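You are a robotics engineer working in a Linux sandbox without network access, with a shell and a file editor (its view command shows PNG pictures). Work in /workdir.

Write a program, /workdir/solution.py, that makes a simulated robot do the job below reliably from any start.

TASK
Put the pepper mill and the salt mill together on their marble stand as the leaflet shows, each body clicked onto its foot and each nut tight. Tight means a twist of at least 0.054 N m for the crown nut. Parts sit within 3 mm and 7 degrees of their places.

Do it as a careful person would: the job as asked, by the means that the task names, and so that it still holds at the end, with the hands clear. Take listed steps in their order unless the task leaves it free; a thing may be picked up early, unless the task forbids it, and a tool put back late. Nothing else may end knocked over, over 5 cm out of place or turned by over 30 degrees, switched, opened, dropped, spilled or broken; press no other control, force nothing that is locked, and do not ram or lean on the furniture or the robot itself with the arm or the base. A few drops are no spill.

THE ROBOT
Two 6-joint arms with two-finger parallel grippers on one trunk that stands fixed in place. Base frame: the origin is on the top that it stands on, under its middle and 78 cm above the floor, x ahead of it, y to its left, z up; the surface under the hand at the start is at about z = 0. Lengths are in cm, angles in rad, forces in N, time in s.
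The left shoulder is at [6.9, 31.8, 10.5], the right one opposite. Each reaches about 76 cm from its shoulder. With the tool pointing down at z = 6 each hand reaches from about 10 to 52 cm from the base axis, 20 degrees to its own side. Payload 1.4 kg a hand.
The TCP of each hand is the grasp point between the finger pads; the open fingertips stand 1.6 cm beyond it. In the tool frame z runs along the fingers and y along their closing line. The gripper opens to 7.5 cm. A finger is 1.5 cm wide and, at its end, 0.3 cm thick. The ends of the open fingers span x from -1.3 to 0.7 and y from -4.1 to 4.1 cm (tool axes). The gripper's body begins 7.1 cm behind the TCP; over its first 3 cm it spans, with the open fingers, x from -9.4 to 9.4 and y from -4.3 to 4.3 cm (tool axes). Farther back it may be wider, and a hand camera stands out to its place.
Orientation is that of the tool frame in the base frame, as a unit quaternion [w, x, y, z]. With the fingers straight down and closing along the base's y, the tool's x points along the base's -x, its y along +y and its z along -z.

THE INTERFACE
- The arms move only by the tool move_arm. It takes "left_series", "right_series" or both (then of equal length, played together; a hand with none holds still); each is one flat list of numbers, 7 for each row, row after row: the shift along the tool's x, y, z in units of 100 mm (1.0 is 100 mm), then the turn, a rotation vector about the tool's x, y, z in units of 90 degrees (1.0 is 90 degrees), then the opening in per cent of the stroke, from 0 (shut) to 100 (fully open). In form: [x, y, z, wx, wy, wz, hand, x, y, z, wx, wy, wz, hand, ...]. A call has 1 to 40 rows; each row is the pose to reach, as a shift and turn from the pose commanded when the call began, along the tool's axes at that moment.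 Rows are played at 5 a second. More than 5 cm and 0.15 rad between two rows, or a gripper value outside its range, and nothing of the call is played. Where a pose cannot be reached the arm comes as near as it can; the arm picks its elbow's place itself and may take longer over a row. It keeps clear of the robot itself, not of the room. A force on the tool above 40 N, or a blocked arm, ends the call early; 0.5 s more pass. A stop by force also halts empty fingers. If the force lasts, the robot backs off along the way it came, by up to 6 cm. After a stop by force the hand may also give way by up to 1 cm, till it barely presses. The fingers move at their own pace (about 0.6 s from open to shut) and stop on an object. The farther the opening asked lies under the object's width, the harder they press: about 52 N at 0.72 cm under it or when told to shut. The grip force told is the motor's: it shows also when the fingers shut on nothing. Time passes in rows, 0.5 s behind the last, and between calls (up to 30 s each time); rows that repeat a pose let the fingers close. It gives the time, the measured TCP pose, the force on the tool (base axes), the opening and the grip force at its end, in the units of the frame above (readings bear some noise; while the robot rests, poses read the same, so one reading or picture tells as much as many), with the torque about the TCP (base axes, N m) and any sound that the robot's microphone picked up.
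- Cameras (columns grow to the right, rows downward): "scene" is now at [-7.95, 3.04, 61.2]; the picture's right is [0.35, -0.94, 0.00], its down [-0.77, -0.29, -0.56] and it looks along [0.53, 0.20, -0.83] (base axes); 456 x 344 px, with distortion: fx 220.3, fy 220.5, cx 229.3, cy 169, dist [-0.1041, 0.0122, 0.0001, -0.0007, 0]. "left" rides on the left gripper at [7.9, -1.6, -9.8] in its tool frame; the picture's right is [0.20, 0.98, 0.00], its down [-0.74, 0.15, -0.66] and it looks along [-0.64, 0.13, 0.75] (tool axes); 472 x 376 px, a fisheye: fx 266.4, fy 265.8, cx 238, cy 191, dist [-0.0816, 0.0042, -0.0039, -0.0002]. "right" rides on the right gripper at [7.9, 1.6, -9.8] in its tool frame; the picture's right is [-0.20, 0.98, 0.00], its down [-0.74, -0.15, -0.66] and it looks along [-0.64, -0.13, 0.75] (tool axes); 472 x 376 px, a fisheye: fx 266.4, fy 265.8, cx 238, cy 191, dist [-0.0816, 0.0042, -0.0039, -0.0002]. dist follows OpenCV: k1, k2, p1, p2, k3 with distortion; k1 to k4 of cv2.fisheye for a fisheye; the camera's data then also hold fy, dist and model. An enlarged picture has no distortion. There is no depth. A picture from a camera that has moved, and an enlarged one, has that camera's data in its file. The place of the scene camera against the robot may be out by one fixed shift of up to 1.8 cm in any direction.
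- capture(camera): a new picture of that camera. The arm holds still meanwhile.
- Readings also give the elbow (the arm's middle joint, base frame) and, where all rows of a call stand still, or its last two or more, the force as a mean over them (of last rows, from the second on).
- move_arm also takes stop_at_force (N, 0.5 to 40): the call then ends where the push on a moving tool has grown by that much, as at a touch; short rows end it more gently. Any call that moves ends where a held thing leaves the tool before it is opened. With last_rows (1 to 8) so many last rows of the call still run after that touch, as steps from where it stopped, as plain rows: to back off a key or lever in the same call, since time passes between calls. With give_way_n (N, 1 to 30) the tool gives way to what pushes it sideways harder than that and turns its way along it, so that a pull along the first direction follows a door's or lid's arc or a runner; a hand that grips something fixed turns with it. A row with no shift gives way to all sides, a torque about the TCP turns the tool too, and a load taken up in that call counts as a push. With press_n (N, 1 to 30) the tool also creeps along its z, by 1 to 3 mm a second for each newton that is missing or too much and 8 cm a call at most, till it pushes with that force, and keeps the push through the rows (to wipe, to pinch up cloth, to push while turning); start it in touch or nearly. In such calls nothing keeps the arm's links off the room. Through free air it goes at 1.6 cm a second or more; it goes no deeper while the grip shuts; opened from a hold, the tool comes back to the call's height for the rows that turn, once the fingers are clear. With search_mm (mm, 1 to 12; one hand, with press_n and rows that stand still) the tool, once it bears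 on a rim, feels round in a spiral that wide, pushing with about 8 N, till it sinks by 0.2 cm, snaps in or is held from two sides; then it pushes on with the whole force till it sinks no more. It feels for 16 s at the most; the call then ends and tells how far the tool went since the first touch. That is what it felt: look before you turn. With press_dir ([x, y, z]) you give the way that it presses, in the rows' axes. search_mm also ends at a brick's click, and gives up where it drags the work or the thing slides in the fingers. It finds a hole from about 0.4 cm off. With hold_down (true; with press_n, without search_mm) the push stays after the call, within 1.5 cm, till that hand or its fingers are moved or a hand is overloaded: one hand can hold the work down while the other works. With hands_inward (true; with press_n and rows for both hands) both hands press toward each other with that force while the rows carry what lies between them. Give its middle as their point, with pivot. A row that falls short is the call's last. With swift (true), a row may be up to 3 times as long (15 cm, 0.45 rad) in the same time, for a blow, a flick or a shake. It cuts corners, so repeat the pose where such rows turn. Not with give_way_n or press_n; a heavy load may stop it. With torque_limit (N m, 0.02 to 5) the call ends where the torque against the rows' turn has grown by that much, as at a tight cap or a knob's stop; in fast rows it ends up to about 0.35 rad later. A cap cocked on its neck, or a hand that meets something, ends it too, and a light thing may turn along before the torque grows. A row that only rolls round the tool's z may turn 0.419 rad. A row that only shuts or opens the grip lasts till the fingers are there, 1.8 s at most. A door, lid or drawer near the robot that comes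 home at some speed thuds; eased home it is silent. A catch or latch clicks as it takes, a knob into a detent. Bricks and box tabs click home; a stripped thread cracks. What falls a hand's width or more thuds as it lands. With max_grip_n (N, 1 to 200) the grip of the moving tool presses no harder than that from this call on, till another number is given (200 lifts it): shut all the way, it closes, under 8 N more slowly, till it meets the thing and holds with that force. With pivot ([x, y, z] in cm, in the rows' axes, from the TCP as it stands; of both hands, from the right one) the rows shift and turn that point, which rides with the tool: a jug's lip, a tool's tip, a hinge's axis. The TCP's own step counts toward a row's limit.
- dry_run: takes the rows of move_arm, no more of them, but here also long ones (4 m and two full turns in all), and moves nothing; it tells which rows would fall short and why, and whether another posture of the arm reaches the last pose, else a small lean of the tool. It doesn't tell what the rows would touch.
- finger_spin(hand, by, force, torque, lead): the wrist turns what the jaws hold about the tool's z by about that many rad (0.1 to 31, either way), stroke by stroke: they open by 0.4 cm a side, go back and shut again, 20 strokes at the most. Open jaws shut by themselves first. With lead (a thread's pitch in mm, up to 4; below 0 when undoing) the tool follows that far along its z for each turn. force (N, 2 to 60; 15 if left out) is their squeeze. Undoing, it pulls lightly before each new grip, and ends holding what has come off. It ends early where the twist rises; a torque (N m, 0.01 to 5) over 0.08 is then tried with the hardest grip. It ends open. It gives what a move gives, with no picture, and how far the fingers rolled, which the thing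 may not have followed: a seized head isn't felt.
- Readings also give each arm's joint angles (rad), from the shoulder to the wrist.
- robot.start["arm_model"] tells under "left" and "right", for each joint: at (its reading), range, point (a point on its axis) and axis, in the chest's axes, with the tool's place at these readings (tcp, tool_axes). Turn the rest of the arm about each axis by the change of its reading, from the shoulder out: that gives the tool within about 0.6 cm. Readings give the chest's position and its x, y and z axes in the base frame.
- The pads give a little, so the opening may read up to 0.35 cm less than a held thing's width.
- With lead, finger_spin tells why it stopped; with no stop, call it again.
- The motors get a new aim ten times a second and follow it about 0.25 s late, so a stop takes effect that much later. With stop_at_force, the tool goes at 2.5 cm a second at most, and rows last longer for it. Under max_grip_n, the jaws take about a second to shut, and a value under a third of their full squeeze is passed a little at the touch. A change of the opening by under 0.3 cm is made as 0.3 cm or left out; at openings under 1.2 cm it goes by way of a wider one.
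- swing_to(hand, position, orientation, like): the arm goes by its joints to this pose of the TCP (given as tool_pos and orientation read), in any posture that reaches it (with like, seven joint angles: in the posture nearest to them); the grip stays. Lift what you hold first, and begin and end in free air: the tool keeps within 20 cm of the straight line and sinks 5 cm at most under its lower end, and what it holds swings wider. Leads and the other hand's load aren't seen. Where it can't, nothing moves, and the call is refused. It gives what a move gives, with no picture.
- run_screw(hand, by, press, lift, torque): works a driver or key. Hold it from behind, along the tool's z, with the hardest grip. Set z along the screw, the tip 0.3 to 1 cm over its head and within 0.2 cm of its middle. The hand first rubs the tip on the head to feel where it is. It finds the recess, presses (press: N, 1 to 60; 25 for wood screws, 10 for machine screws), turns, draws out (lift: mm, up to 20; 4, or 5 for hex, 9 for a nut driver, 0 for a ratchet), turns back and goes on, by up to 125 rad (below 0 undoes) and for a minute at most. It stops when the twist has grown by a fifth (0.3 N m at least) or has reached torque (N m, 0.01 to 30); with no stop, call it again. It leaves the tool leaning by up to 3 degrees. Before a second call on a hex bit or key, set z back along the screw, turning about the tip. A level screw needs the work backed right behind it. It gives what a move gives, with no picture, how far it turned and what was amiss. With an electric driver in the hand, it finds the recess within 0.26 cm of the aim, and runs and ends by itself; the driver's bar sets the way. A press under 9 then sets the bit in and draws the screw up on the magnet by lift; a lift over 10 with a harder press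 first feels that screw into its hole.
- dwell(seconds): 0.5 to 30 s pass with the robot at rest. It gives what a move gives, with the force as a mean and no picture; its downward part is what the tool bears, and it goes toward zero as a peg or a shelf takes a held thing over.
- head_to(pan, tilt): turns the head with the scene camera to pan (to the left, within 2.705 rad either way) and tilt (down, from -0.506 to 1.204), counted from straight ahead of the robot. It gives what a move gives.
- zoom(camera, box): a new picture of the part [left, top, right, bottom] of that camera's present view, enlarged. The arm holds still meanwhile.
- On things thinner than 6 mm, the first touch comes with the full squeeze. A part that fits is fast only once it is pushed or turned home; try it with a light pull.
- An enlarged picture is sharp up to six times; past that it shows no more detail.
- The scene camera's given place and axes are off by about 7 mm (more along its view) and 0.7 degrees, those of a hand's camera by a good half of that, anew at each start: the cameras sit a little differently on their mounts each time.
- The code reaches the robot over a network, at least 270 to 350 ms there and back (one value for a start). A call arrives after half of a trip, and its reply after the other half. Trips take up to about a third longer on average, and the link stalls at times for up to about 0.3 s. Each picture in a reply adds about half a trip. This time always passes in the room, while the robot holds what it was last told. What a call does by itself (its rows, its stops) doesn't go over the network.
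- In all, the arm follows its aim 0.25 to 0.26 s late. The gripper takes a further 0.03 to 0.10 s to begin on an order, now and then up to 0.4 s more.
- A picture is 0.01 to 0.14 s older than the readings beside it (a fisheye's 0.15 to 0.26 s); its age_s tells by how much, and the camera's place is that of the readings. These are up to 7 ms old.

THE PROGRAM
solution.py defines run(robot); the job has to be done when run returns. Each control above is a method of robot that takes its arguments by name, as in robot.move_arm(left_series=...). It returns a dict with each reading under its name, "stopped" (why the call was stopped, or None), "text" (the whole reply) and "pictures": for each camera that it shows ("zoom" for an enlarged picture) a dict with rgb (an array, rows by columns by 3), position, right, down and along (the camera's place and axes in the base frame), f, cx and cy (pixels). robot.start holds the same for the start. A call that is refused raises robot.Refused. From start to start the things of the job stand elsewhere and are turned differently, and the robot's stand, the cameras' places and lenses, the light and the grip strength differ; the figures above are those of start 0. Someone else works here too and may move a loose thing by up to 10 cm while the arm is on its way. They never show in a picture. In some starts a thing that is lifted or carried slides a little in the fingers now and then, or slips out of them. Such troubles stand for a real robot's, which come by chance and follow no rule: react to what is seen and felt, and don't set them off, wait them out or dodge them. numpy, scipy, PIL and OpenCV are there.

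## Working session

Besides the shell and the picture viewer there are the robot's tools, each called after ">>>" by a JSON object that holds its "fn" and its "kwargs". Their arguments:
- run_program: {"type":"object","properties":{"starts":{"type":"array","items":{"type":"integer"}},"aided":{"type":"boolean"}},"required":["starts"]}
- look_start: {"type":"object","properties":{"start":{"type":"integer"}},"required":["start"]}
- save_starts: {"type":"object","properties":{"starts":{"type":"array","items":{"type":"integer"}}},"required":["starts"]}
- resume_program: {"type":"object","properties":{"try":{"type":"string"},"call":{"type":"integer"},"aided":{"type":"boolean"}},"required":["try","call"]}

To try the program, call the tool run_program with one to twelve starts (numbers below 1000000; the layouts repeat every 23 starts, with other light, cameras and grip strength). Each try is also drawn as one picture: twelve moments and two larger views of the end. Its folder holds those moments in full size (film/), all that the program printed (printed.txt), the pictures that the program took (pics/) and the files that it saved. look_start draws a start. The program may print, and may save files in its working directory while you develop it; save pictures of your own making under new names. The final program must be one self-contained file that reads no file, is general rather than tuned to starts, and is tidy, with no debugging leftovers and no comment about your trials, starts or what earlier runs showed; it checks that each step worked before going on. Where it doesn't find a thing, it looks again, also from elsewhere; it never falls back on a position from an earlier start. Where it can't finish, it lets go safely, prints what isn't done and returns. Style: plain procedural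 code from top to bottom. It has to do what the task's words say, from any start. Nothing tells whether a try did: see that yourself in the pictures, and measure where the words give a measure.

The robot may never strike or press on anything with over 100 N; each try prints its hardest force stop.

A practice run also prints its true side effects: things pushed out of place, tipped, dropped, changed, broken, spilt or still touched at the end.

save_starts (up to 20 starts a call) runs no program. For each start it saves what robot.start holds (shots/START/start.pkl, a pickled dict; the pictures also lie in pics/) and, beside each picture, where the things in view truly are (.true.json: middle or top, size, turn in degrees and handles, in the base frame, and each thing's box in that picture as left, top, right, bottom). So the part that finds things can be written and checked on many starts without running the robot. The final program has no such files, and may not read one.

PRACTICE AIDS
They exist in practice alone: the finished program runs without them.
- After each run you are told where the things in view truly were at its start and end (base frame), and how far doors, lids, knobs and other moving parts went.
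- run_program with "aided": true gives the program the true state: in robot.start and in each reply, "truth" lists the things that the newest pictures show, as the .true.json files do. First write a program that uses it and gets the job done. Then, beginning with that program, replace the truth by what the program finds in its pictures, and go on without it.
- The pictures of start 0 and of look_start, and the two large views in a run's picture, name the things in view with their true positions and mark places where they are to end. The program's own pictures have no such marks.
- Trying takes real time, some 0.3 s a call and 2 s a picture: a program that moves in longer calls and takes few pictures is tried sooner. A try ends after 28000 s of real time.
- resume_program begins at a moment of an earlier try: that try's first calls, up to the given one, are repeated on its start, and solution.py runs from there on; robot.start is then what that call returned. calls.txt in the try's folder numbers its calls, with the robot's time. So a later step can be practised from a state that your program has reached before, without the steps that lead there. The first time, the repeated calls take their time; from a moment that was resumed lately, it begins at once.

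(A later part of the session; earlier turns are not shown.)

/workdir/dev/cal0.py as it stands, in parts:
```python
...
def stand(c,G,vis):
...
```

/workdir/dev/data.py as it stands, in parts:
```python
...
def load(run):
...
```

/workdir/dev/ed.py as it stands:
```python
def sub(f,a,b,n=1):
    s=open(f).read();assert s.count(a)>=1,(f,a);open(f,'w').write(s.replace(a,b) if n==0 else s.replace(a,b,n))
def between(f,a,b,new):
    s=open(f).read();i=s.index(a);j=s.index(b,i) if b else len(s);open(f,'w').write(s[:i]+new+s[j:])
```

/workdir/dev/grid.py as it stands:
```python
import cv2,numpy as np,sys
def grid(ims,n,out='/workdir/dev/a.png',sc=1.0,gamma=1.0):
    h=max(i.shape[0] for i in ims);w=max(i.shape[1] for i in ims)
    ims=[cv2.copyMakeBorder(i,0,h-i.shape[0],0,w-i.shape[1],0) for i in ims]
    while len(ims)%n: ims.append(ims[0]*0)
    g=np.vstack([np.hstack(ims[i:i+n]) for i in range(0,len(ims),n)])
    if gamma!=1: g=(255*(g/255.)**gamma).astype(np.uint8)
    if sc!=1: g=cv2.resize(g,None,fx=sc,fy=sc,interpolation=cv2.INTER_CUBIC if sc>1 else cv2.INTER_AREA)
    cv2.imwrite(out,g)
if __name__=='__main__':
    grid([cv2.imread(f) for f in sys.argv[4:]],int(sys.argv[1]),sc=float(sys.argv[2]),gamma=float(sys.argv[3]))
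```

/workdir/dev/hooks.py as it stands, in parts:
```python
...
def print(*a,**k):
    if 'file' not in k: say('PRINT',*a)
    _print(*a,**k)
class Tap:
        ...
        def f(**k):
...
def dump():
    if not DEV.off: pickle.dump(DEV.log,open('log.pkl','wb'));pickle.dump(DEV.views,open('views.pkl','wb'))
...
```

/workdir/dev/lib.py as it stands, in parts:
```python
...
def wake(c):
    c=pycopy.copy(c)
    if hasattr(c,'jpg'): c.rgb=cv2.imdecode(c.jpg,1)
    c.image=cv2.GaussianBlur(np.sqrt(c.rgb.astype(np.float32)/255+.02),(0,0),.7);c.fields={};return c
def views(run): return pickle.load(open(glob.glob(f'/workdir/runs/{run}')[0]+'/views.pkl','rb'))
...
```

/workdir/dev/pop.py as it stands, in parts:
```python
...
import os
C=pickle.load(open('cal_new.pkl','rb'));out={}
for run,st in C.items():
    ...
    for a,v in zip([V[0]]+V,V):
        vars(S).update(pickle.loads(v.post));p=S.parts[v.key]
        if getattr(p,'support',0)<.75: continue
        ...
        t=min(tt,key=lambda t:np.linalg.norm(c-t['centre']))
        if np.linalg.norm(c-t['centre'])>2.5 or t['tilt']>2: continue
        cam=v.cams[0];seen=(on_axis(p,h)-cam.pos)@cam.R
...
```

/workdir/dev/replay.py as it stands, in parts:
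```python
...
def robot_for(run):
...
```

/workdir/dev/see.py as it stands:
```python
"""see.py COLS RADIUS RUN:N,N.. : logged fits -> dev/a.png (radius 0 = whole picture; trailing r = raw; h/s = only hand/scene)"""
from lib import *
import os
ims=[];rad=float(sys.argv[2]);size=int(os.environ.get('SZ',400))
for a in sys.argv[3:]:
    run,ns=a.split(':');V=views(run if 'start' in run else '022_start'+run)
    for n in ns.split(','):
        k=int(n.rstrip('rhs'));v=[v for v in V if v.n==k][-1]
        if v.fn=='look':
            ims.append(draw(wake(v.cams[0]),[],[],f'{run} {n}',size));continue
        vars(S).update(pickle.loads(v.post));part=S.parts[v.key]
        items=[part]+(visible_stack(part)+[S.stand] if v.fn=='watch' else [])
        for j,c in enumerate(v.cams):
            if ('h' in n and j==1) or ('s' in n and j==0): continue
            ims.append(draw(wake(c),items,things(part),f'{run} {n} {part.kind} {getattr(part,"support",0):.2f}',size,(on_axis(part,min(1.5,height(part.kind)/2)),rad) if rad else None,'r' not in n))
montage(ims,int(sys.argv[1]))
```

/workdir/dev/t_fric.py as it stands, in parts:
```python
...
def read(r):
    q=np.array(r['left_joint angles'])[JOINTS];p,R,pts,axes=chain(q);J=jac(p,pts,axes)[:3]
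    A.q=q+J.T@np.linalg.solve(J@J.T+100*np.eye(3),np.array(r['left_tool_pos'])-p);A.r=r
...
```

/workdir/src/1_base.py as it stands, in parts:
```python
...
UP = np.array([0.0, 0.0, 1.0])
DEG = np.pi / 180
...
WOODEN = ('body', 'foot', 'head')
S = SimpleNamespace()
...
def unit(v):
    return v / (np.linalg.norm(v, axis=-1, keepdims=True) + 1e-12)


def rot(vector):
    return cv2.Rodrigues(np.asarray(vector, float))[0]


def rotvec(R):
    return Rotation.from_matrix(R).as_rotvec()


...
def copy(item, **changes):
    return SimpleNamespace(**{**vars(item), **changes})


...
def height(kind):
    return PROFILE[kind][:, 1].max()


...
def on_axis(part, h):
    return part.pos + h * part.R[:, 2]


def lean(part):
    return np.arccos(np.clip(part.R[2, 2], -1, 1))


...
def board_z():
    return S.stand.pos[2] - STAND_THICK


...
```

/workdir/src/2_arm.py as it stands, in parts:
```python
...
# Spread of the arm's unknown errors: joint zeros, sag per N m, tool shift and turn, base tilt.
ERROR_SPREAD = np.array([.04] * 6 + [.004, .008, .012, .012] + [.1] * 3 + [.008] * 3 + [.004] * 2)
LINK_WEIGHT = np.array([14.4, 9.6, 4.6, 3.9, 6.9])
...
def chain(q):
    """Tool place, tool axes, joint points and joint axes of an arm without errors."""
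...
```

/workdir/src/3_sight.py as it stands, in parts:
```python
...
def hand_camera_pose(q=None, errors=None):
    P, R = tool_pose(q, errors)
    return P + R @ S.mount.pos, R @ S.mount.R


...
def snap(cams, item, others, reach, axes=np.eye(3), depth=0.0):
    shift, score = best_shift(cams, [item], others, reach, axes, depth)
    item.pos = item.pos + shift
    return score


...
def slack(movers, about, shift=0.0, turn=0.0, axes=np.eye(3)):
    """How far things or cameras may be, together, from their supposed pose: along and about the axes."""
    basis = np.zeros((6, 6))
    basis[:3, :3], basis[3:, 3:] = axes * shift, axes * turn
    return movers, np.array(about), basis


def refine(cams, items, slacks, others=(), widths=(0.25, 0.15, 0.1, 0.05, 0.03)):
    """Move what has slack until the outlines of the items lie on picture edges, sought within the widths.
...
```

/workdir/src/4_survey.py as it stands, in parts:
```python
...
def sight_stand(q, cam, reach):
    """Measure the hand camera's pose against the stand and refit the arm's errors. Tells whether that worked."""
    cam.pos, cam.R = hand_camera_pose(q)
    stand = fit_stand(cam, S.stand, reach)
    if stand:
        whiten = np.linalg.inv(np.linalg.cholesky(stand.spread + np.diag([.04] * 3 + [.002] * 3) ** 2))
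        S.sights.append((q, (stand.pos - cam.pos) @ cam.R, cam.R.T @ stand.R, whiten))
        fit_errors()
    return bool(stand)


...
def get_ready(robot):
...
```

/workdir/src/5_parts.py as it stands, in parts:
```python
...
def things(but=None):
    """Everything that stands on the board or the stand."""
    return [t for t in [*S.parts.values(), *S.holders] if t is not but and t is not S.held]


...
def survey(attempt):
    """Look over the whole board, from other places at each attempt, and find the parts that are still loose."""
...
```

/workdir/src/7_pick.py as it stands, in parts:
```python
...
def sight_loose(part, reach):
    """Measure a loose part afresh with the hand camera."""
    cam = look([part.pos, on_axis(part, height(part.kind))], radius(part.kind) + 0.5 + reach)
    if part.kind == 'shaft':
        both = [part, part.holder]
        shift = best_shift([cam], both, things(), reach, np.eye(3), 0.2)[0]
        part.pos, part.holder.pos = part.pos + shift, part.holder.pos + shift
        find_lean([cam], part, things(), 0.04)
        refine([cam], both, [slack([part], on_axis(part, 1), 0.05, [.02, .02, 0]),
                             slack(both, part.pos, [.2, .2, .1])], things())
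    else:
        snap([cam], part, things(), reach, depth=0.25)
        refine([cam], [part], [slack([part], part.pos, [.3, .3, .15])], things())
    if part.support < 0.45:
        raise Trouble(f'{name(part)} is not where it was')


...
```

```bash
cd /workdir/dev; export OMP_NUM_THREADS=1; cat > pop3.py <<'E'
from lib import *
from scipy.optimize import least_squares
D=pickle.load(open('pop.pkl','rb'))
QM=np.array([0,0.1,1.7,1.0,1.57,0])
def campose(q,x,extra):
    e=x[:18]*ERROR_SPREAD;y=x[18:];q=q.copy();sh=np.zeros(3);i=0
    if 'b' in extra: sh=y[i:i+3]*.7;i+=3
    if 'g' in extra: q=q+y[i:i+6]*.015*(q-QM);i+=6
    eye,ax=hand_camera_pose(q,e)
    if 'l' in extra:
        pts=chain(q)[2];eye=eye+y[i]*.2*unit(pts[2]-pts[1])+y[i+1]*.2*unit(pts[3]-pts[2]);i+=2
    return eye+sh,ax
for extra in sys.argv[1:]:
  E=[];R=[];n=18+3*('b' in extra)+6*('g' in extra)+2*('l' in extra)
  for run,d in D.items():
    if len(d['pts'])<15: continue
    vars(S).update(d['S']);ts=d['ts'];pts=d['pts'][:42]
    def miss(x,raw=False):
        o=[x*.7];r=[]
        for q,sp,sR,w in S.sights:
            eye,ax=campose(q,x,extra);m=np.r_[eye+ax@sp-ts,rotvec(ax@sR)];o.append(m/np.r_[[.1]*3,[.005]*3])
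        for fn,k,q,seen,true in pts:
            eye,ax=campose(q,x,extra);m=eye+ax@seen-true;o.append(m/.12);r.append(m)
        return (np.array(r),np.array(o[1:9])) if raw else np.concatenate(o)
    x=least_squares(miss,np.zeros(n),loss='soft_l1',f_scale=2,max_nfev=7).x;E.append(x);r,s=miss(x,True)
    R.append([*r.std(0),s[:,:3].std()*.1,s[:,3:].std()*.005/DEG])
    print('  ',run[9:],x.round(1))
  print(extra,np.mean(R,0).round(3).tolist());print(np.mean(E,0));print(np.std(E,0))
E
python3 pop3.py b bg > p1.txt & python3 pop3.py g bgl > p2.txt; wait; cat p1.txt p2.txt
```

```text
   0 [-0.3 -0.4 -0.   0.2 -0.8  0.5  0.4 -0.  -0.1 -0.7  0.3 -0.3  0.  -1.   0.9 -0.  -0.1 -0.9  0.4  0.3 -0.4]
   10 [-0.1 -0.2  0.   0.8 -0.5  0.1  0.2  0.   0.1 -0.3 -0.1  0.1  0.1 -0.2 -0.2 -0.   0.2 -0.1  1.2  0.3 -0.3]
   11 [ 0.1 -0.2 -0.1  0.8  0.3  0.4  0.3  0.1  0.  -0.2 -0.6 -0.2  0.2 -1.7 -0.5 -0.  -0.3 -1.5  1.3  0.  -0.5]
   12 [ 0.4 -0.   0.2  1.3  1.2 -3.   0.3 -0.2  0.1  0.1  0.   0.1  0.1 -0.1  0.5  0.6 -0.2 -0.   1.6 -0.8 -0.3]
   13 [ 0.  -0.1 -0.1 -0.8  0.5 -2.   0.3 -0.1  0.  -0.2 -0.2  0.2  0.1 -0.7  0.1  0.3 -0.4 -0.2 -1.2 -0.8 -0.1]
   2 [-0.2 -0.2 -0.5  0.7 -0.5  0.2  0.4  0.3  0.  -0.6 -0.2  0.   0.1  0.1 -0.1 -0.1 -0.5 -1.4  0.8  0.3 -0.6]
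   3 [ 0.1 -0.2 -0.1 -1.3  0.4 -0.5  0.3  0.   0.1 -0.6 -0.6 -0.1  0.1 -0.7  0.5  0.1 -0.7 -2.1 -1.6 -0.4 -0.2]
   8 [-0.  -0.2  0.   0.7 -0.2  0.9  0.2 -0.   0.2 -0.2 -0.2  0.   0.1 -0.1 -0.1 -0.2 -0.1 -0.1  1.1  0.3 -0.3]
b [0.116, 0.095, 0.072, 0.104, 0.344]
[ 0.01 -0.21 -0.07  0.3   0.04 -0.43  0.3   0.    0.06 -0.32 -0.19 -0.    0.11 -0.53  0.12  0.09 -0.26 -0.77  0.44 -0.09 -0.34]
[0.19 0.08 0.19 0.82 0.62 1.27 0.08 0.14 0.07 0.26 0.28 0.15 0.05 0.55 0.43 0.22 0.27 0.74 1.13 0.47 0.15]
   0 [-0.3 -0.4  0.  -0.3 -0.8  0.5  0.4  0.2  0.3  0.2  0.4 -0.2 -0.5 -1.   1.1 -0.  -0.2 -1.   0.2  0.3 -0.1 -0.2 -0.   0.1  0.9  0.6 -0. ]
   10 [-0.2 -0.2 -0.2  0.7 -0.6  0.   0.2  0.2  0.3 -0.2  0.1  0.1 -0.  -0.5 -0.5 -0.   0.8 -0.1  1.   0.3 -0.4 -0.4 -0.   0.2  0.6  0.5 -0.1]
   11 [ 0.  -0.1 -0.   0.6  0.3  0.3  0.2  0.   0.2 -0.1 -0.1  0.   0.1 -1.3 -0.3 -0.1 -0.1 -0.5  1.  -0.1 -0.4 -0.5  0.1  0.3  0.4  0.3 -0.2]
   12 [ 0.4  0.   0.1  1.   1.1 -3.1  0.2 -0.   0.1  0.1 -0.   0.2  0.1 -0.   0.5  0.6 -0.2 -0.   1.4 -0.9 -0.1 -0.5  0.  -0.1  0.6 -0.2  0. ]
   13 [ 0.  -0.2 -0.  -0.6  0.6 -2.   0.3 -0.2 -0.  -0.1 -0.1  0.2  0.1 -0.6  0.1  0.3 -0.3 -0.1 -1.1 -0.8 -0.3  0.1  0.3  0.3 -0.   0.2  0.1]
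   2 [-0.2 -0.3 -0.5  0.1 -0.5  0.2  0.5  0.6  0.4 -0.1 -0.2  0.2 -0.4  0.1  0.1 -0.1 -0.5 -1.9  0.7  0.2 -0.2 -0.1 -0.1 -0.1  0.9  0.5  0. ]
   3 [ 0.1 -0.4  0.1 -1.6  0.4 -0.6  0.5  0.   0.5  0.2 -0.6 -0.1 -0.  -0.6  0.3  0.2 -0.8 -1.7 -1.7 -0.4  0.  -0.1 -0.3  0.3  0.8  0.4  0.3]
   8 [-0.  -0.1 -0.1  0.6 -0.2  0.9  0.2 -0.   0.2 -0.1 -0.1  0.1  0.1 -0.  -0.  -0.2 -0.1 -0.1  0.7  0.3 -0.3 -0.5  0.   0.1  0.4  0.2 -0.2]
bg [0.11, 0.097, 0.071, 0.098, 0.335]
[-0.02 -0.19 -0.1   0.06  0.04 -0.46  0.33  0.11  0.26 -0.01 -0.08  0.05 -0.08 -0.5   0.15  0.08 -0.17 -0.69  0.28 -0.14 -0.21 -0.28  0.01  0.15  0.57  0.32 -0.02]
[0.19 0.14 0.19 0.79 0.63 1.3  0.12 0.23 0.16 0.14 0.24 0.13 0.21 0.46 0.45 0.24 0.44 0.71 1.02 0.48 0.13 0.24 0.15 0.15 0.3  0.25 0.16]
   0 [-0.4 -0.1 -0.4 -0.4 -0.7  0.4  0.2  0.5  0.4  0.3  0.6 -0.1 -0.5 -0.7  1.  -0.  -0.4 -0.9 -0.5  0.3  0.1  1.4  0.6 -0.1]
   10 [-0.3  0.5 -0.7  0.2 -0.6 -0.1 -0.   0.4  0.5 -0.2  0.2  0.4  0.1 -0.6 -0.6 -0.1  0.9 -0.  -1.6 -0.4  0.2  1.1  0.4 -0.4]
   11 [ 0.   0.3 -0.2 -0.   0.2  0.3  0.   0.2  0.4 -0.1 -0.3  0.4  0.6 -1.9 -0.1 -0.2 -0.1 -0.5 -1.7 -0.6  0.1  0.7  0.3 -0.9]
   12 [ 0.6  0.6  0.   0.5  1.1 -2.2 -0.1 -0.2 -0.1 -0.1 -0.9 -0.3  0.3 -1.   1.2  0.6 -0.1  0.2 -1.7 -0.4  0.1  0.2  0.2 -0.7]
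   13 [ 0.2 -1.   1.1 -0.8  0.4 -1.7  0.8 -0.5  0.4  0.1 -0.1 -0.3  0.4 -1.8  0.9  0.4 -0.3 -1.5  1.6  0.4  0.1 -0.2  0.8  0.4]
   2 [-0.3  0.  -0.7 -0.3 -0.5  0.1  0.3  0.8  0.4 -0.1 -0.4  0.5 -0.2  0.2  0.5 -0.2 -0.6 -2.1 -1.1 -0.5 -0.   1.3  0.6 -0.4]
   3 [ 0.2 -1.3  1.2 -1.1  0.4 -0.4  0.8 -0.4  0.6  0.  -0.5 -1.2  0.1 -0.7 -0.2  0.5 -0.6 -1.   2.   0.9  0.4  0.5  0.3  0.9]
   8 [-0.1  0.4 -0.5  0.2 -0.2  0.8  0.1  0.2  0.6 -0.1 -0.1  0.3  0.2  0.2 -0.1 -0.3 -0.3 -0.1 -1.4 -0.3  0.2  0.9  0.1 -0.4]
g [0.173, 0.121, 0.079, 0.113, 0.285]
[ 0.01 -0.09 -0.01 -0.21  0.01 -0.35  0.27  0.11  0.41 -0.01 -0.18 -0.03  0.13 -0.79  0.31  0.07 -0.19 -0.74 -0.55 -0.07  0.15  0.73  0.4  -0.2 ]
[0.32 0.66 0.71 0.53 0.58 0.99 0.32 0.42 0.2  0.13 0.41 0.55 0.31 0.72 0.61 0.33 0.46 0.74 1.41 0.49 0.12 0.52 0.22 0.55]
   0 [-0.3 -0.5  0.2 -0.3 -0.8  0.5  0.4  0.2  0.2  0.2  0.3 -0.2 -0.4 -0.9  1.  -0.  -0.2 -0.9  0.2  0.3 -0.2 -0.2 -0.1 -0.2  0.7  0.6 -0.   0.5  0.7]
   10 [-0.2 -0.2 -0.2  0.6 -0.6  0.   0.2  0.2  0.2 -0.2  0.1  0.1 -0.  -0.5 -0.5 -0.   0.8 -0.1  1.   0.2 -0.4 -0.4  0.   0.1  0.6  0.5 -0.1  0.2  0.3]
   11 [ 0.  -0.2  0.   0.6  0.3  0.3  0.2  0.1  0.2 -0.1 -0.1  0.   0.1 -1.3 -0.3 -0.1 -0.1 -0.5  1.  -0.1 -0.4 -0.5  0.1  0.2  0.4  0.3 -0.2  0.2  0.2]
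   12 [ 0.4  0.   0.1  1.   1.1 -3.1  0.2 -0.   0.1  0.1 -0.   0.2  0.1 -0.   0.4  0.6 -0.2 -0.   1.3 -0.9 -0.1 -0.6  0.1 -0.1  0.6 -0.2  0.  -0.1  0.3]
   13 [ 0.  -0.2 -0.  -0.6  0.6 -2.   0.3 -0.2 -0.  -0.1 -0.1  0.2  0.1 -0.6  0.1  0.3 -0.3 -0.1 -1.1 -0.8 -0.3  0.1  0.3  0.3 -0.   0.2  0.1  0.1  0. ]
   2 [-0.2 -0.4 -0.2  0.2 -0.5  0.2  0.4  0.5  0.4 -0.  -0.1  0.3 -0.3  0.1  0.1 -0.1 -0.5 -1.7  0.6  0.2 -0.4 -0.2 -0.1 -0.4  0.4  0.5 -0.   0.6  1.1]
   3 [ 0.1 -0.4  0.2 -1.6  0.4 -0.6  0.5  0.   0.4  0.2 -0.6 -0.1  0.  -0.6  0.2  0.2 -0.8 -1.7 -1.7 -0.4 -0.1 -0.1 -0.4  0.1  0.6  0.4  0.3  0.6  0.6]
   8 [-0.  -0.1 -0.1  0.6 -0.2  0.9  0.2 -0.   0.2 -0.1 -0.1  0.1  0.1 -0.  -0.  -0.2 -0.1 -0.1  0.7  0.3 -0.3 -0.6  0.1  0.1  0.3  0.2 -0.2 -0.   0.2]
bgl [0.11, 0.096, 0.07, 0.097, 0.335]
[-0.02 -0.24  0.    0.07  0.04 -0.47  0.31  0.09  0.21 -0.   -0.08  0.06 -0.05 -0.5   0.12  0.07 -0.17 -0.65  0.25 -0.14 -0.25 -0.31 -0.   -0.    0.44  0.32 -0.03  0.24  0.43]
[0.19 0.16 0.15 0.79 0.63 1.3  0.11 0.19 0.11 0.15 0.23 0.15 0.19 0.45 0.44 0.24 0.44 0.66 1.01 0.47 0.12 0.23 0.17 0.22 0.22 0.23 0.16 0.26 0.32]
```

```bash
cd /workdir/dev; export OMP_NUM_THREADS=1; cat > pop4.py <<'E'
from lib import *
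D=pickle.load(open('pop.pkl','rb'))
def test(mean,spread,scale=1.0,floor=(.04,.002),label=''):
    R=[];Z=[];X=[]
    for run,d in D.items():
        vars(S).update(d['S']);ts=d['ts']
        sights=[(q,sp*scale,sR,np.linalg.inv(np.linalg.cholesky(np.linalg.inv(w.T@w)+np.diag([floor[0]**2-.04**2]*3+[floor[1]**2-.002**2]*3)))) for q,sp,sR,w in S.sights]
        def misses(x):
            errors,pos,Rs=mean+x[:-4]*spread,x[-4:-1],rot(UP*x[-1]);out=[x[:-4],[(pos[2]-5.6)/.5]]
            for q,sp,sR,w in sights:
                eye,axes=hand_camera_pose(q,errors);out.append(w@np.r_[eye+axes@sp-pos,rotvec(axes@sR@Rs.T)])
            return np.concatenate(out)
        x=np.r_[np.zeros(18),ts,0];m=misses(x);J=np.array([(misses(x+1e-3*e)-m)/1e-3 for e in np.eye(22)]).T
        for s in range(6):
            w=1/np.sqrt(1+(m/2)**2*(s>1));x=x-np.linalg.solve(J.T@(J*w[:,None]),J.T@(w*m));m=misses(x)
        e=mean+x[:-4]*spread;X.append(x[:-4])
        for fn,k,q,seen,true in d['pts'][:42]:
            eye,ax=hand_camera_pose(q,e);R.append((fn=='watch',*((eye+ax@seen-x[-4:-1])@rot(UP*x[-1])+ts-true)))
    R=np.array(R);f=lambda a:np.sqrt((a[:,1:]**2).mean(0))
    print(label,'loose rms',f(R[R[:,0]==0]),'max',np.percentile(np.abs(R[R[:,0]==0][:,1:]),99,axis=0),'watch rms',f(R[R[:,0]==1]),'mean',R[R[:,0]==1][:,1:].mean(0));return np.array(X)
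test(np.zeros(18),ERROR_SPREAD,label='old')
mean=np.zeros(18);mean[[1,6,9,13,17]]=-.008,.0012,-.004,-.004,-.003
spread=np.array([.008,.005,.009,.035,.035,.05,.0005,.0012,.0012,.004]+[.05]*3+[.008]*3+[.002,.003])
X=test(mean,spread,label='new');print(X.mean(0),X.std(0))
test(mean,spread,floor=(.08,.004),label='floor')
test(mean,spread,floor=(.12,.005),label='floor2')
test(mean,spread,.995,floor=(.08,.004),label='.995')
test(mean,spread,1.005,floor=(.08,.004),label='1.005')
s2=spread.copy();s2[[0,1,2,6,7,8,9,10,11,12,16,17]]*=.4
test(mean,s2,floor=(.08,.004),label='tight')
m2=np.zeros(18);m2[6]=.0004
test(m2,spread,floor=(.08,.004),label='plain mean')
E
python3 pop4.py
```

```text
old loose rms [0.22 0.22 0.18] max [0.63 0.42 0.47] watch rms [0.17 0.17 0.08] mean [-0.14 -0.02 -0.03]
new loose rms [0.19 0.13 0.12] max [0.58 0.3  0.32] watch rms [0.13 0.14 0.07] mean [-0.09 -0.01  0.02]
[-0.02 -1.4  -0.62  0.21  0.31 -0.14  1.4   0.57  0.61 -0.83  0.23 -0.55 -0.07  0.08  0.33  0.39  0.2  -0.52] [0.25 0.56 0.31 0.88 0.77 0.86 0.34 0.24 0.18 0.42 0.28 0.25 0.23 0.55 0.68 0.17 0.65 0.22]
floor loose rms [0.2  0.11 0.13] max [0.57 0.28 0.35] watch rms [0.13 0.13 0.08] mean [-0.09 -0.01  0.04]
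floor2 loose rms [0.21 0.11 0.13] max [0.57 0.25 0.36] watch rms [0.14 0.13 0.08] mean [-0.09 -0.01  0.04]
.995 loose rms [0.15 0.13 0.11] max [0.46 0.29 0.25] watch rms [0.1  0.14 0.09] mean [ 0.01 -0.01 -0.06]
1.005 loose rms [0.27 0.1  0.2 ] max [0.68 0.26 0.44] watch rms [0.2  0.12 0.15] mean [-0.18 -0.01  0.13]
tight loose rms [0.22 0.11 0.13] max [0.62 0.25 0.36] watch rms [0.13 0.12 0.08] mean [-0.08  0.    0.03]
plain mean loose rms [0.21 0.09 0.15] max [0.57 0.25 0.38] watch rms [0.13 0.12 0.08] mean [-0.08  0.01  0.04]
```

```bash
cd /workdir/dev; export OMP_NUM_THREADS=1; python3 - <<'E'
s=open('pop4.py').read();s=s[:s.index("test(np.zeros(18),ERROR_SPREAD")]
exec(s)
sp=np.array([.008,.007,.009,.035,.035,.05,.0008,.0012,.0012,.004]+[.05]*3+[.008]*3+[.002,.004])
test(np.zeros(18),sp,floor=(.07,.004),label='zero');test(np.zeros(18),sp,.996,floor=(.07,.004),label='zero .996')
E
cd ../runs; grep -B1 -A12 'install pepper head' 022_start0/trace.txt | cut -c1-170;  grep -A8 'install pepper head' 022_start12/trace.txt | cut -c1-170
```

```text
zero loose rms [0.2  0.11 0.14] max [0.57 0.27 0.37] watch rms [0.13 0.13 0.08] mean [-0.08  0.    0.04]
zero .996 loose rms [0.16 0.12 0.11] max [0.48 0.28 0.29] watch rms [0.1  0.13 0.08] mean [-0.01  0.   -0.04]
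[320 720s] watch body d [-0.    0.04 -0.02] L 1.28 off [-0.    0.04] lean [-0.1 -0.1] tip  s 0.86 0.51 [0.9, 1.0] | E[-0.01  0.03 -0.02] y-102 t0 L1.3
[320 720s] #### install pepper head
[322 732s] sight head d [-1.01 -0.49 -0.11] z -0.11 s 0.42 off [-0.99 -0.38 -4.16] | E[-0.99 -0.37 -0.16] y-90 t0 L-2.0
[322 732s] == picked the pepper head 7.01 heading 2
[322 732s] PRINT the pepper head is not where it was; trying again
[338 758s] survey 14 shead[-4.2 29.2] phead[ 4.2 29.2] pnut[-16.1  23.7] snut[-16.2  18. ]
[340 778s] sight head d [-0.9  -0.62 -0.35] z -0.35 s 0.55 off [-0.86 -0.62 -4.08] | E[-0.87 -0.6  -0.4 ] y-90 t0 L-2.0
[342 781s] sight head d [-0.37  0.01 -0.  ] z -0.35 s 0.43 off [-0.24 -0.15  0.28] | E[-1.24 -0.59 -0.4 ] y-90 t0 L-2.0
[342 781s] == picked the pepper head 7.01 heading 2
[342 781s] PRINT the pepper head is not where it was; trying again
[358 808s] survey 14 shead[-4.3 29.2] phead[ 4.3 29.6] pnut[-16.   17.9] snut[-16.   23.6]
[360 830s] sight head d [-1.15 -0.93 -0.22] z -0.22 s 0.49 off [-0.98 -0.98 -3.72] | E[-1.02 -0.51 -0.27] y-90 t0 L-2.0
[362 833s] sight head d [-0.14 -0.29 -0.12] z -0.34 s 0.42 off [-0.03 -0.31  0.18] | E[-1.16 -0.8  -0.39] y-90 t0 L-2.0
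[362 833s] == picked the pepper head 7.01 heading 2
[368 777s] #### install pepper head
[370 788s] sight head d [-1.44  0.16 -0.26] z -0.26 s 0.47 off [-1.33  0.39 -4.1 ] | E[-1.46 -0.2  -0.31] y-90 t0 L-2.0
[372 791s] sight head d [-0.64 -0.21  0.02] z -0.25 s 0.44 off [-0.56 -0.12  0.12] | E[-2.09 -0.44 -0.3 ] y-90 t0 L-2.0
[372 791s] == picked the pepper head 7.01 heading -7
[372 791s] PRINT the pepper head is not where it was; trying again
[388 817s] survey 14 shead[-3.1 29.6] phead[ 5.5 29.3] pnut[-14.9  24.2] snut[-15.2  18.5]
[390 843s] sight head d [-2.19 -0.41 -0.01] z -0.01 s 0.46 off [-2.02 -0.26 -3.49] | E[-2.01 -0.19 -0.06] y-90 t0 L-2.0
[392 846s] sight head d [-0.47 -0.04 -0.29] z -0.3 s 0.5 off [-0.4  -0.04 -0.23] | E[-2.48 -0.25 -0.35] y-90 t0 L-2.0
[394 849s] sight head d [ 0.3   0.08 -0.09] z -0.39 s 0.55 off [0.31 0.19 0.16] | E[-2.19 -0.16 -0.44] y-90 t0 L-2.0
```

```bash
cd /workdir/dev; export OMP_NUM_THREADS=1; python3 see.py 4 0 0:322,340,342 12:370
```

```text
(no output)
```

View /workdir/dev/a.png

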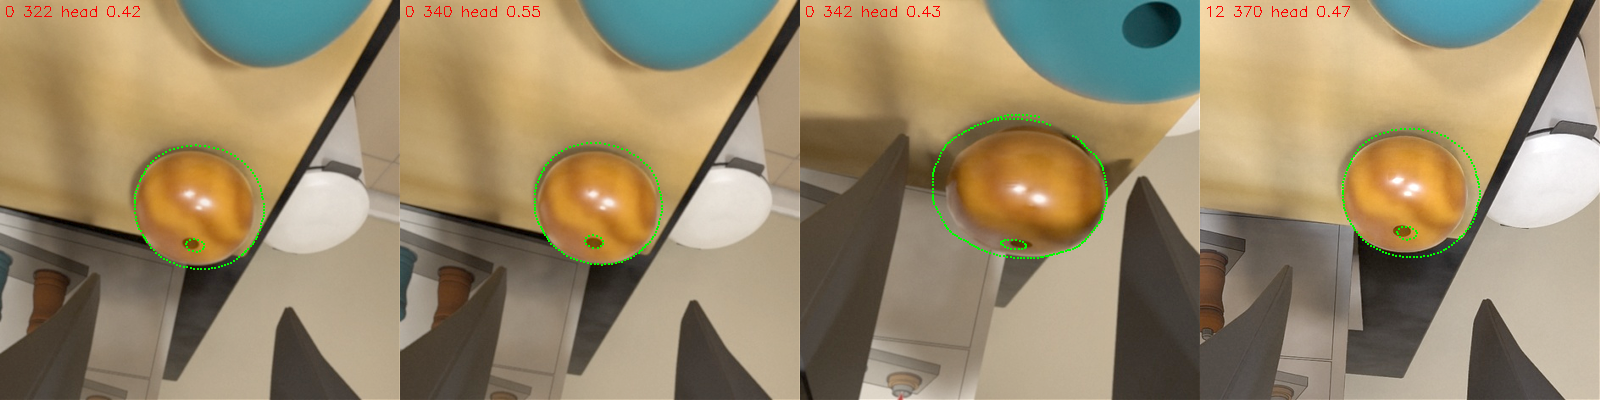

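```bash
cd /workdir; export OMP_NUM_THREADS=1; python3 - <<'E'
exec(open('dev/ed.py').read())
sub('src/7_pick.py','''        snap([cam], part, things(), reach, depth=0.25)
        refine([cam], [part], [slack([part], part.pos, [.3, .3, .15])], things())
''','''        snap([cam], part, things(), reach, depth=reach * (0.6 if part.kind in WOODEN else 0.25))
        refine([cam], [part], [slack([part], part.pos, 0.3)], things())
''')
sub('src/2_arm.py','[.04] * 6 + [.004, .008, .012, .012] + [.1] * 3 + [.008] * 3 + [.004] * 2','[.008, .007, .009, .035, .035, .05, .0008, .0012, .0012, .004] + [.05] * 3 + [.008] * 3 + [.002, .004]')
sub('src/4_survey.py','np.diag([.04] * 3 + [.002] * 3)','np.diag([.07] * 3 + [.004] * 3)')
E
cd dev; cat > ev_loose.py <<'E'
import lib,os,collections
from lib import *
res=collections.defaultdict(list);new={}
for d in sorted(glob.glob(f'/workdir/runs/{sys.argv[1]}_start*')):
    run=os.path.basename(d)
    if run=='022_start15': continue
    for v in views(run):
        if v.fn!='sight_loose': continue
        vars(S).update(pickle.loads(v.post));old=S.parts[v.key]
        vars(S).update(pickle.loads(v.pre));p=S.parts[v.key];lib.look=lambda *a:wake(v.cams[0])
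        try: sight_loose(p,v.reach)
        except Trouble: pass
        new[run,v.n]=p
        res[p.kind].append((p.support,old.support))
        if np.linalg.norm(p.pos-old.pos)>.25 or p.support<.68: print(run[9:],v.n,v.key,v.reach,'d',p.pos-old.pos,'z',round(p.pos[2]-board_z(),2),'s',round(old.support,2),'->',round(p.support,2))
for k,v in res.items(): print(k,len(v),np.percentile(v,[10,25,50],axis=0).T)
pickle.dump(new,open('loose_new.pkl','wb'))
E
python3 ev_loose.py 022
```

```text
0 255 ('pepper', 'body') 2.0 d [ 0.34  0.16 -0.23] z -0.57 s 0.55 -> 0.74
0 322 ('pepper', 'head') 2.0 d [ 0.83 -0.11 -0.75] z -0.87 s 0.42 -> 0.93
0 340 ('pepper', 'head') 2.0 d [ 0.7   0.08 -0.49] z -0.84 s 0.55 -> 0.93
0 342 ('pepper', 'head') 0.6 d [ 0.99  0.35 -0.42] z -0.77 s 0.43 -> 0.87
0 360 ('pepper', 'head') 2.0 d [ 0.85  0.04 -0.58] z -0.8 s 0.49 -> 0.94
0 362 ('pepper', 'head') 0.6 d [ 0.04  0.02 -0.03] z -0.36 s 0.42 -> 0.44
0 380 ('pepper', 'head') 2.0 d [ 0.86  0.03 -0.61] z -0.88 s 0.54 -> 0.93
0 382 ('pepper', 'head') 0.6 d [ 0.01  0.   -0.01] z -0.36 s 0.43 -> 0.42
10 373 ('pepper', 'nut') 2.0 d [-0.06 -0.27  0.2 ] z 0.36 s 0.8 -> 0.93
10 375 ('pepper', 'nut') 0.6 d [ 0.03  0.16 -0.09] z 0.25 s 0.7 -> 0.67
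11 71 ('salt', 'foot') 2.0 d [-0.48 -0.09  0.29] z 0.47 s 0.34 -> 0.36
11 402 ('pepper', 'nut') 2.0 d [-0.23 -0.07  0.17] z 0.43 s 0.78 -> 0.82
11 464 ('pepper', 'nut') 2.0 d [-0.14 -0.24  0.2 ] z 0.41 s 0.86 -> 0.94
12 311 ('pepper', 'body') 2.0 d [ 0.29  0.18 -0.35] z -0.6 s 0.53 -> 0.78
12 370 ('pepper', 'head') 2.0 d [ 1.08 -0.22 -0.97] z -1.24 s 0.47 -> 0.95
12 372 ('pepper', 'head') 0.6 d [ 0.18  0.23 -0.35] z -0.6 s 0.44 -> 0.62
12 390 ('pepper', 'head') 2.0 d [ 1.52 -0.28 -1.21] z -1.22 s 0.46 -> 0.93
12 392 ('pepper', 'head') 0.6 d [ 0.44  0.06 -0.16] z -0.46 s 0.5 -> 0.64
12 394 ('pepper', 'head') 0.6 d [ 0.03  0.01 -0.01] z -0.4 s 0.55 -> 0.56
12 416 ('pepper', 'head') 2.0 d [ 1.04  0.14 -1.28] z -1.43 s 0.44 -> 0.94
12 434 ('pepper', 'head') 2.0 d [ 0.79  0.15 -1.07] z -1.33 s 0.42 -> 0.95
13 95 ('pepper', 'shaft') 2.0 d [-0.01 -0.    0.  ] z -0.0 s 0.46 -> 0.51
13 97 ('pepper', 'shaft') 0.6 d [-0.  0.  0.] z -0.09 s 0.6 -> 0.61
13 211 ('salt', 'ring') 2.0 d [-0.    0.02  0.01] z 0.02 s 0.25 -> 0.27
13 256 ('pepper', 'spring') 0.6 d [ 0.09  0.08 -0.06] z 0.14 s 0.64 -> 0.64
13 278 ('salt', 'spring') 2.0 d [-0.13  0.09  0.08] z 0.13 s 0.37 -> 0.39
13 570 ('pepper', 'nut') 2.0 d [-0.   -0.02  0.  ] z -0.01 s 0.38 -> 0.41
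21 278 ('pepper', 'shaft') 2.0 d [-0.04 -0.   -0.01] z -0.01 s 0.38 -> 0.35
21 304 ('pepper', 'shaft') 2.0 d [-0.02 -0.01  0.01] z 0.05 s 0.46 -> 0.48
21 306 ('pepper', 'shaft') 0.6 d [ 0.02  0.03 -0.04] z 0.01 s 0.35 -> 0.36
21 332 ('pepper', 'shaft') 2.0 d [-0.01 -0.   -0.01] z 0.05 s 0.31 -> 0.31
3 199 ('salt', 'ring') 2.0 d [-0.01 -0.    0.02] z 0.02 s 0.28 -> 0.28
3 279 ('salt', 'spring') 0.6 d [ 0.21  0.26 -0.09] z 0.08 s 0.78 -> 0.72
3 306 ('pepper', 'body') 2.0 d [ 0.24  0.16 -0.12] z -0.52 s 0.79 -> 0.81
3 425 ('pepper', 'nut') 2.0 d [-0.2  -0.17  0.18] z 0.46 s 0.84 -> 0.97
3 685 ('pepper', 'nut') 2.0 d [-0.25 -0.09  0.18] z 0.49 s 0.84 -> 0.85
3 864 ('pepper', 'nut') 2.0 d [-0.25 -0.04  0.18] z 0.51 s 0.76 -> 0.92
4 70 ('salt', 'foot') 2.0 d [-1.15  0.45  0.63] z 0.84 s 0.3 -> 0.3
4 313 ('salt', 'shaft') 2.0 d [-0.  0. -0.] z 0.04 s 0.13 -> 0.16
4 335 ('salt', 'shaft') 2.0 d [-0.01 -0.03 -0.  ] z 0.07 s 0.17 -> 0.19
6 178 ('pepper', 'ring') 2.0 d [-0.66  0.44  0.37] z 0.28 s 0.43 -> 0.45
6 196 ('pepper', 'ring') 2.0 d [ 0.38  0.18 -0.17] z -0.23 s 0.42 -> 0.45
6 214 ('pepper', 'ring') 2.0 d [-0.98  0.33  0.53] z 0.46 s 0.41 -> 0.49
8 378 ('pepper', 'nut') 2.0 d [-0.34  0.02  0.25] z 0.52 s 0.78 -> 0.98
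8 571 ('salt', 'nut') 2.0 d [ 0.23  0.03 -0.25] z -0.15 s 0.38 -> 0.4
8 589 ('salt', 'nut') 2.0 d [ 0.01  0.   -0.02] z -0.11 s 0.29 -> 0.31
8 607 ('salt', 'nut') 2.0 d [ 0.05  0.01 -0.06] z -0.08 s 0.3 -> 0.3
foot 46 [[0.72 0.75 0.81]
 [0.73 0.76 0.82]]
shaft 56 [[0.5  0.86 0.9 ]
 [0.46 0.87 0.9 ]]
ring 41 [[0.49 0.85 0.91]
 [0.43 0.87 0.92]]
spring 32 [[0.7  0.75 0.8 ]
 [0.7  0.75 0.78]]
body 32 [[0.76 0.79 0.85]
 [0.75 0.78 0.84]]
head 37 [[0.64 0.89 0.93]
 [0.43 0.49 0.91]]
nut 33 [[0.46 0.81 0.85]
 [0.43 0.78 0.84]]
```

```bash
cd /workdir/dev; export OMP_NUM_THREADS=1; sed -i "s/        vars(S).update(pickle.loads(v.post));p=S.parts\[v.key\]/        vars(S).update(pickle.loads(v.post));p=NEW.get((run,v.n),S.parts[v.key])/; s/^C=pickle/NEW=pickle.load(open('loose_new.pkl','rb'));C=pickle/; s/>2.5 or t/>3 or t/" pop.py; python3 pop.py >/dev/null; python3 - <<'E'
s=open('pop4.py').read();s=s[:s.index("test(np.zeros(18),ERROR_SPREAD")]
exec(s)
old=np.array([.04] * 6 + [.004, .008, .012, .012] + [.1] * 3 + [.008] * 3 + [.004] * 2)
test(np.zeros(18),old,label='old')
sp=ERROR_SPREAD
test(np.zeros(18),sp,floor=(.07,.004),label='zero');test(np.zeros(18),sp,.996,floor=(.07,.004),label='zero .996')
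s2=sp.copy();s2[6]=.0004
test(np.zeros(18),s2,floor=(.07,.004),label='less sag')
s2[[1,2,7,8]]*=.5
test(np.zeros(18),s2,floor=(.07,.004),label='less sag2')
E
grep -A12 'install pepper shaft' ../runs/022_start13/trace.txt | cut -c1-170; python3 see.py 4 0 13:41,43,95,97
```

```text
old loose rms [0.22 0.24 0.26] max [0.58 0.47 0.89] watch rms [0.17 0.17 0.08] mean [-0.14 -0.02 -0.03]
zero loose rms [0.2  0.12 0.14] max [0.61 0.28 0.43] watch rms [0.13 0.13 0.08] mean [-0.08  0.    0.04]
zero .996 loose rms [0.16 0.13 0.12] max [0.52 0.29 0.36] watch rms [0.1  0.13 0.08] mean [-0.01  0.   -0.04]
less sag loose rms [0.2  0.11 0.18] max [0.6  0.26 0.44] watch rms [0.13 0.12 0.09] mean [-0.09  0.    0.06]
less sag2 loose rms [0.22 0.1  0.17] max [0.64 0.25 0.43] watch rms [0.14 0.12 0.09] mean [-0.09  0.01  0.05]
[93 214s] #### install pepper shaft
[95 225s] sight shaft d [-0.43 -0.32 -0.04] z -0.01 s 0.46 off [ 0.66  3.04 -2.78] | E[ 0.2   1.28 -0.2 ] y-92 t0 L-1.9
[97 228s] sight shaft d [-0.09 -0.06 -0.09] z -0.1 s 0.6 off [ 0.15  0.11 -0.19] | E[ 0.25  1.22 -0.29] y-92 t0 L-1.9
[99 236s] trim [0.15 0.11] -> [-0.01  0.05] 2
[100 237s] dip 0.23 0.07
[101 240s] == picked the pepper shaft 0.35 heading 74
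[101 240s] PRINT the pepper shaft was not gripped; trying again
[126 312s] survey 14 pbody[ 4.4 21.5] sbody[  4.4 -15. ] shead[-4.3 29. ] phead[ 4.4 29.3] sring[-13.   -5.4] pring[-13.1  29.7] pshaft[ 5.5 13.8] sshaft[ -3.6 -15.2] psp
[128 318s] sight shaft d [-0.84 -0.35 -0.05] z -0.03 s 0.94 off [ 2.93 -0.79 -2.3 ] | E[-0.27 -0.15 -0.03] y-91 t0 L-1.9
[130 322s] sight shaft d [ 0.27 -0.08 -0.04] z -0.07 s 0.9 off [ 0.33 -0.23 -0.12] | E[-0.   -0.26 -0.07] y-91 t0 L-1.9
[131 326s] trim [ 0.33 -0.23] -> [ 0.03 -0.11] 1
[132 327s] dip 0.28 0.13
[134 333s] == picked the pepper shaft 0.49 heading -10
```

View /workdir/dev/a.png

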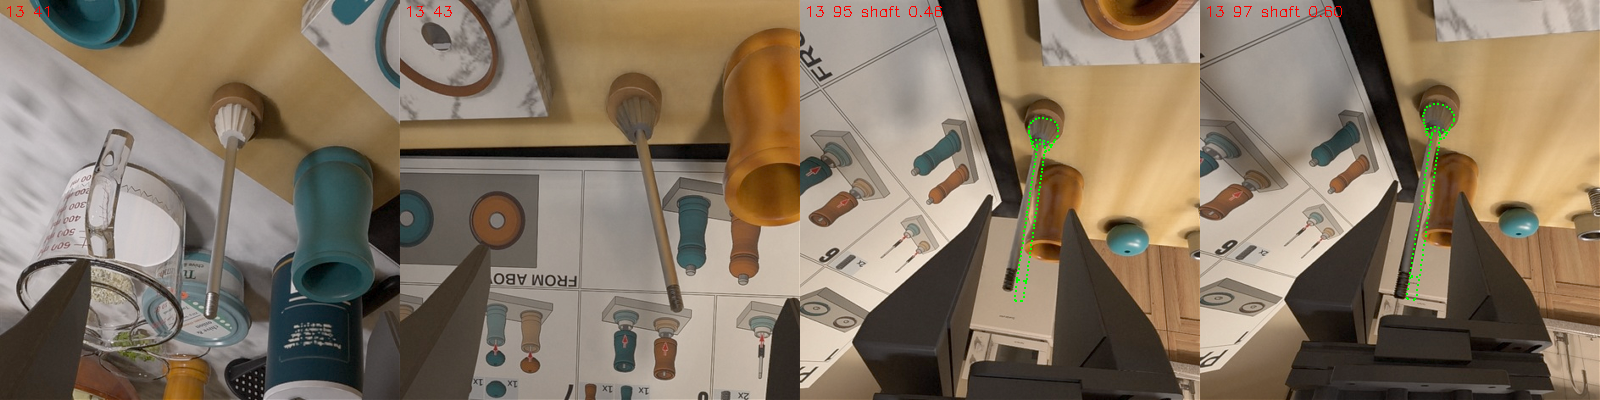

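```bash
cd /workdir/dev; export OMP_NUM_THREADS=1; cat > sur_r.py <<'E'
import lib,replay,os,time
from lib import *
ims=[];st={}
for run in sys.argv[1:]:
    r=replay.robot_for(run);t0=time.time();get_ready(r)
    rec=[];_l=lib.look
    def lk(*a): c=_l(*a);rec.append(c);return c
    lib.look=lk;survey(0);lib.look=_l
    truth=[t for l in r.log[:75] for t in l[2].get('truth',[])];ts=np.r_[[t for t in truth if t['name']=='marble mill stand'][0]['centre'][:2],5.6]
    o=''
    for (m,k),p in S.parts.items():
        c=(on_axis(p,height(k)/2)-S.stand.pos)@S.stand.R+ts
        tt=[t for t in truth if k in t['name'] and 'size' in t and 'holder' not in t['name']]
        if not tt: continue
        t=min(tt,key=lambda t:np.linalg.norm(c-t['centre']))
        o+=f' {m[0]}{k}:{np.linalg.norm(c-t["centre"]):.1f}/{p.score:.2f}'+(f'(lean {lean(p)/DEG:.1f} true {t["tilt"]} s{p.support:.2f})' if k=='shaft' else '')
    print(run,len(S.parts),o,round(time.time()-t0),flush=True)
    st[run]=(pickle.dumps({k:v for k,v in vars(S).items() if k not in('robot','lens')}),[NS(**{k:v for k,v in vars(c).items() if k not in('image','fields')}) for c in rec],truth,ts)
pickle.dump(st,open(f'sur_{os.getpid()%2}_{sys.argv[1]}.pkl','wb'))
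E
rm -f sur_*.pkl; python3 sur_r.py 022_start{0,2,3,4,6,8} > p1.txt & python3 sur_r.py 022_start{10,11,12,13,15,21} > p2.txt; wait; cat p1.txt p2.txt
```

```text
022_start0 14  sbody:0.3/0.34 pbody:0.1/0.32 sfoot:0.2/0.46 pfoot:0.1/0.45 phead:0.3/0.41 shead:0.5/0.38 sring:0.1/0.56 pring:0.2/0.47 pshaft:2.3/0.33(lean 21.6 true 0 s0.00) sshaft:2.1/0.32(lean 21.6 true 0 s0.00) pspring:0.3/0.37 sspring:0.2/0.37 pnut:0.2/0.44 snut:0.1/0.40 42
022_start2 14  sbody:0.2/0.39 pbody:0.1/0.29 pfoot:0.1/0.45 sfoot:0.2/0.42 phead:0.3/0.39 shead:0.7/0.35 sring:0.2/0.49 pring:0.2/0.44 sshaft:0.1/0.42(lean 0.5 true 0 s0.88) pshaft:0.2/0.38(lean 0.3 true 0 s0.90) pspring:0.2/0.45 sspring:0.1/0.37 pnut:0.2/0.43 snut:0.1/0.40 50
022_start3 14  sbody:0.1/0.31 pbody:0.3/0.28 sfoot:0.2/0.45 pfoot:0.1/0.43 shead:0.3/0.42 phead:0.2/0.42 pring:0.1/0.49 sring:0.1/0.42 sshaft:0.2/0.33(lean 0.6 true 0 s0.91) pshaft:0.1/0.31(lean 0.4 true 0 s0.91) pspring:0.1/0.41 sspring:0.0/0.38 pnut:0.1/0.53 snut:0.1/0.47 46
022_start4 14  sbody:0.3/0.36 pbody:0.5/0.29 pfoot:0.1/0.46 sfoot:0.1/0.45 phead:0.4/0.43 shead:0.3/0.43 sring:0.1/0.58 pring:0.4/0.50 sshaft:2.2/0.41(lean 21.6 true 0 s0.00) pshaft:2.1/0.37(lean 21.6 true 0 s0.00) pspring:0.3/0.47 sspring:0.2/0.46 pnut:0.4/0.51 snut:0.2/0.45 52
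022_start6 14  sbody:0.3/0.44 pbody:0.3/0.40 sfoot:0.2/0.47 pfoot:0.2/0.44 shead:0.3/0.40 phead:0.3/0.39 sring:0.2/0.53 pring:0.3/0.48 pshaft:0.2/0.44(lean 0.5 true 0 s0.90) sshaft:0.2/0.36(lean 0.5 true 0 s0.95) pspring:0.2/0.42 sspring:0.3/0.40 pnut:0.2/0.44 snut:0.3/0.38 45
022_start8 14  pbody:0.2/0.46 sbody:0.3/0.33 sfoot:0.2/0.43 pfoot:0.1/0.42 shead:0.3/0.48 phead:0.3/0.37 sring:0.0/0.60 pring:0.3/0.45 pshaft:0.2/0.35(lean 0.4 true 0 s0.92) sshaft:0.1/0.33(lean 0.4 true 0 s0.93) pspring:0.2/0.40 sspring:0.3/0.37 pnut:0.2/0.41 snut:0.3/0.31 47
022_start10 14  sbody:0.3/0.32 pbody:0.2/0.30 sfoot:0.1/0.46 pfoot:0.2/0.41 phead:0.8/0.42 shead:0.6/0.40 sring:0.1/0.61 pring:0.3/0.47 pshaft:2.5/0.36(lean 21.6 true 0 s0.00) sshaft:2.2/0.35(lean 21.6 true 0 s0.00) pspring:0.3/0.36 sspring:0.3/0.34 pnut:0.3/0.42 snut:0.3/0.38 49
022_start11 14  pbody:0.1/0.40 sbody:0.1/0.32 sfoot:0.1/0.46 pfoot:0.1/0.44 shead:0.3/0.45 phead:0.5/0.38 sring:0.1/0.62 pring:0.2/0.44 pshaft:2.3/0.36(lean 21.6 true 0 s0.00) sshaft:2.2/0.36(lean 21.6 true 0 s0.00) pspring:0.1/0.36 sspring:0.1/0.33 pnut:0.1/0.40 snut:0.1/0.40 50
022_start12 14  pbody:0.2/0.44 sbody:0.2/0.40 sfoot:0.1/0.46 pfoot:0.1/0.45 shead:0.3/0.43 phead:0.6/0.38 sring:0.1/0.67 pring:0.2/0.44 sshaft:0.1/0.43(lean 0.4 true 0 s0.90) pshaft:0.1/0.41(lean 0.3 true 0 s0.91) pspring:0.3/0.38 sspring:0.2/0.37 pnut:0.3/0.41 snut:0.2/0.39 55
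022_start13 14  sbody:0.3/0.36 pbody:0.3/0.34 pfoot:0.1/0.45 sfoot:0.3/0.44 shead:0.5/0.40 phead:0.2/0.36 pring:0.1/0.48 sring:0.2/0.47 sshaft:0.3/0.33(lean 0.3 true 0 s0.94) pshaft:0.3/0.29(lean 13.6 true 14 s0.77) pspring:0.1/0.41 sspring:0.1/0.38 pnut:0.1/0.41 snut:0.1/0.35 44
022_start15 14  pbody:0.2/0.48 sbody:0.5/0.32 pfoot:0.2/0.42 sfoot:0.4/0.42 shead:0.4/0.44 phead:0.5/0.39 pring:0.3/0.43 sring:0.2/0.42 pshaft:0.3/0.34(lean 0.1 true 0 s0.93) sshaft:1.9/0.24(lean 21.6 true 0 s0.00) pspring:0.3/0.39 sspring:0.3/0.33 pnut:0.3/0.44 snut:0.3/0.43 47
022_start21 14  pbody:0.1/0.50 sbody:0.3/0.36 sfoot:0.2/0.45 pfoot:0.1/0.43 shead:0.2/0.49 phead:0.8/0.37 sring:0.1/0.52 pring:0.1/0.48 pshaft:0.2/0.35(lean 0.4 true 0 s0.93) sshaft:0.2/0.31(lean 0.5 true 0 s0.93) pspring:0.1/0.41 sspring:0.1/0.37 pnut:0.1/0.43 snut:0.2/0.34 48
```

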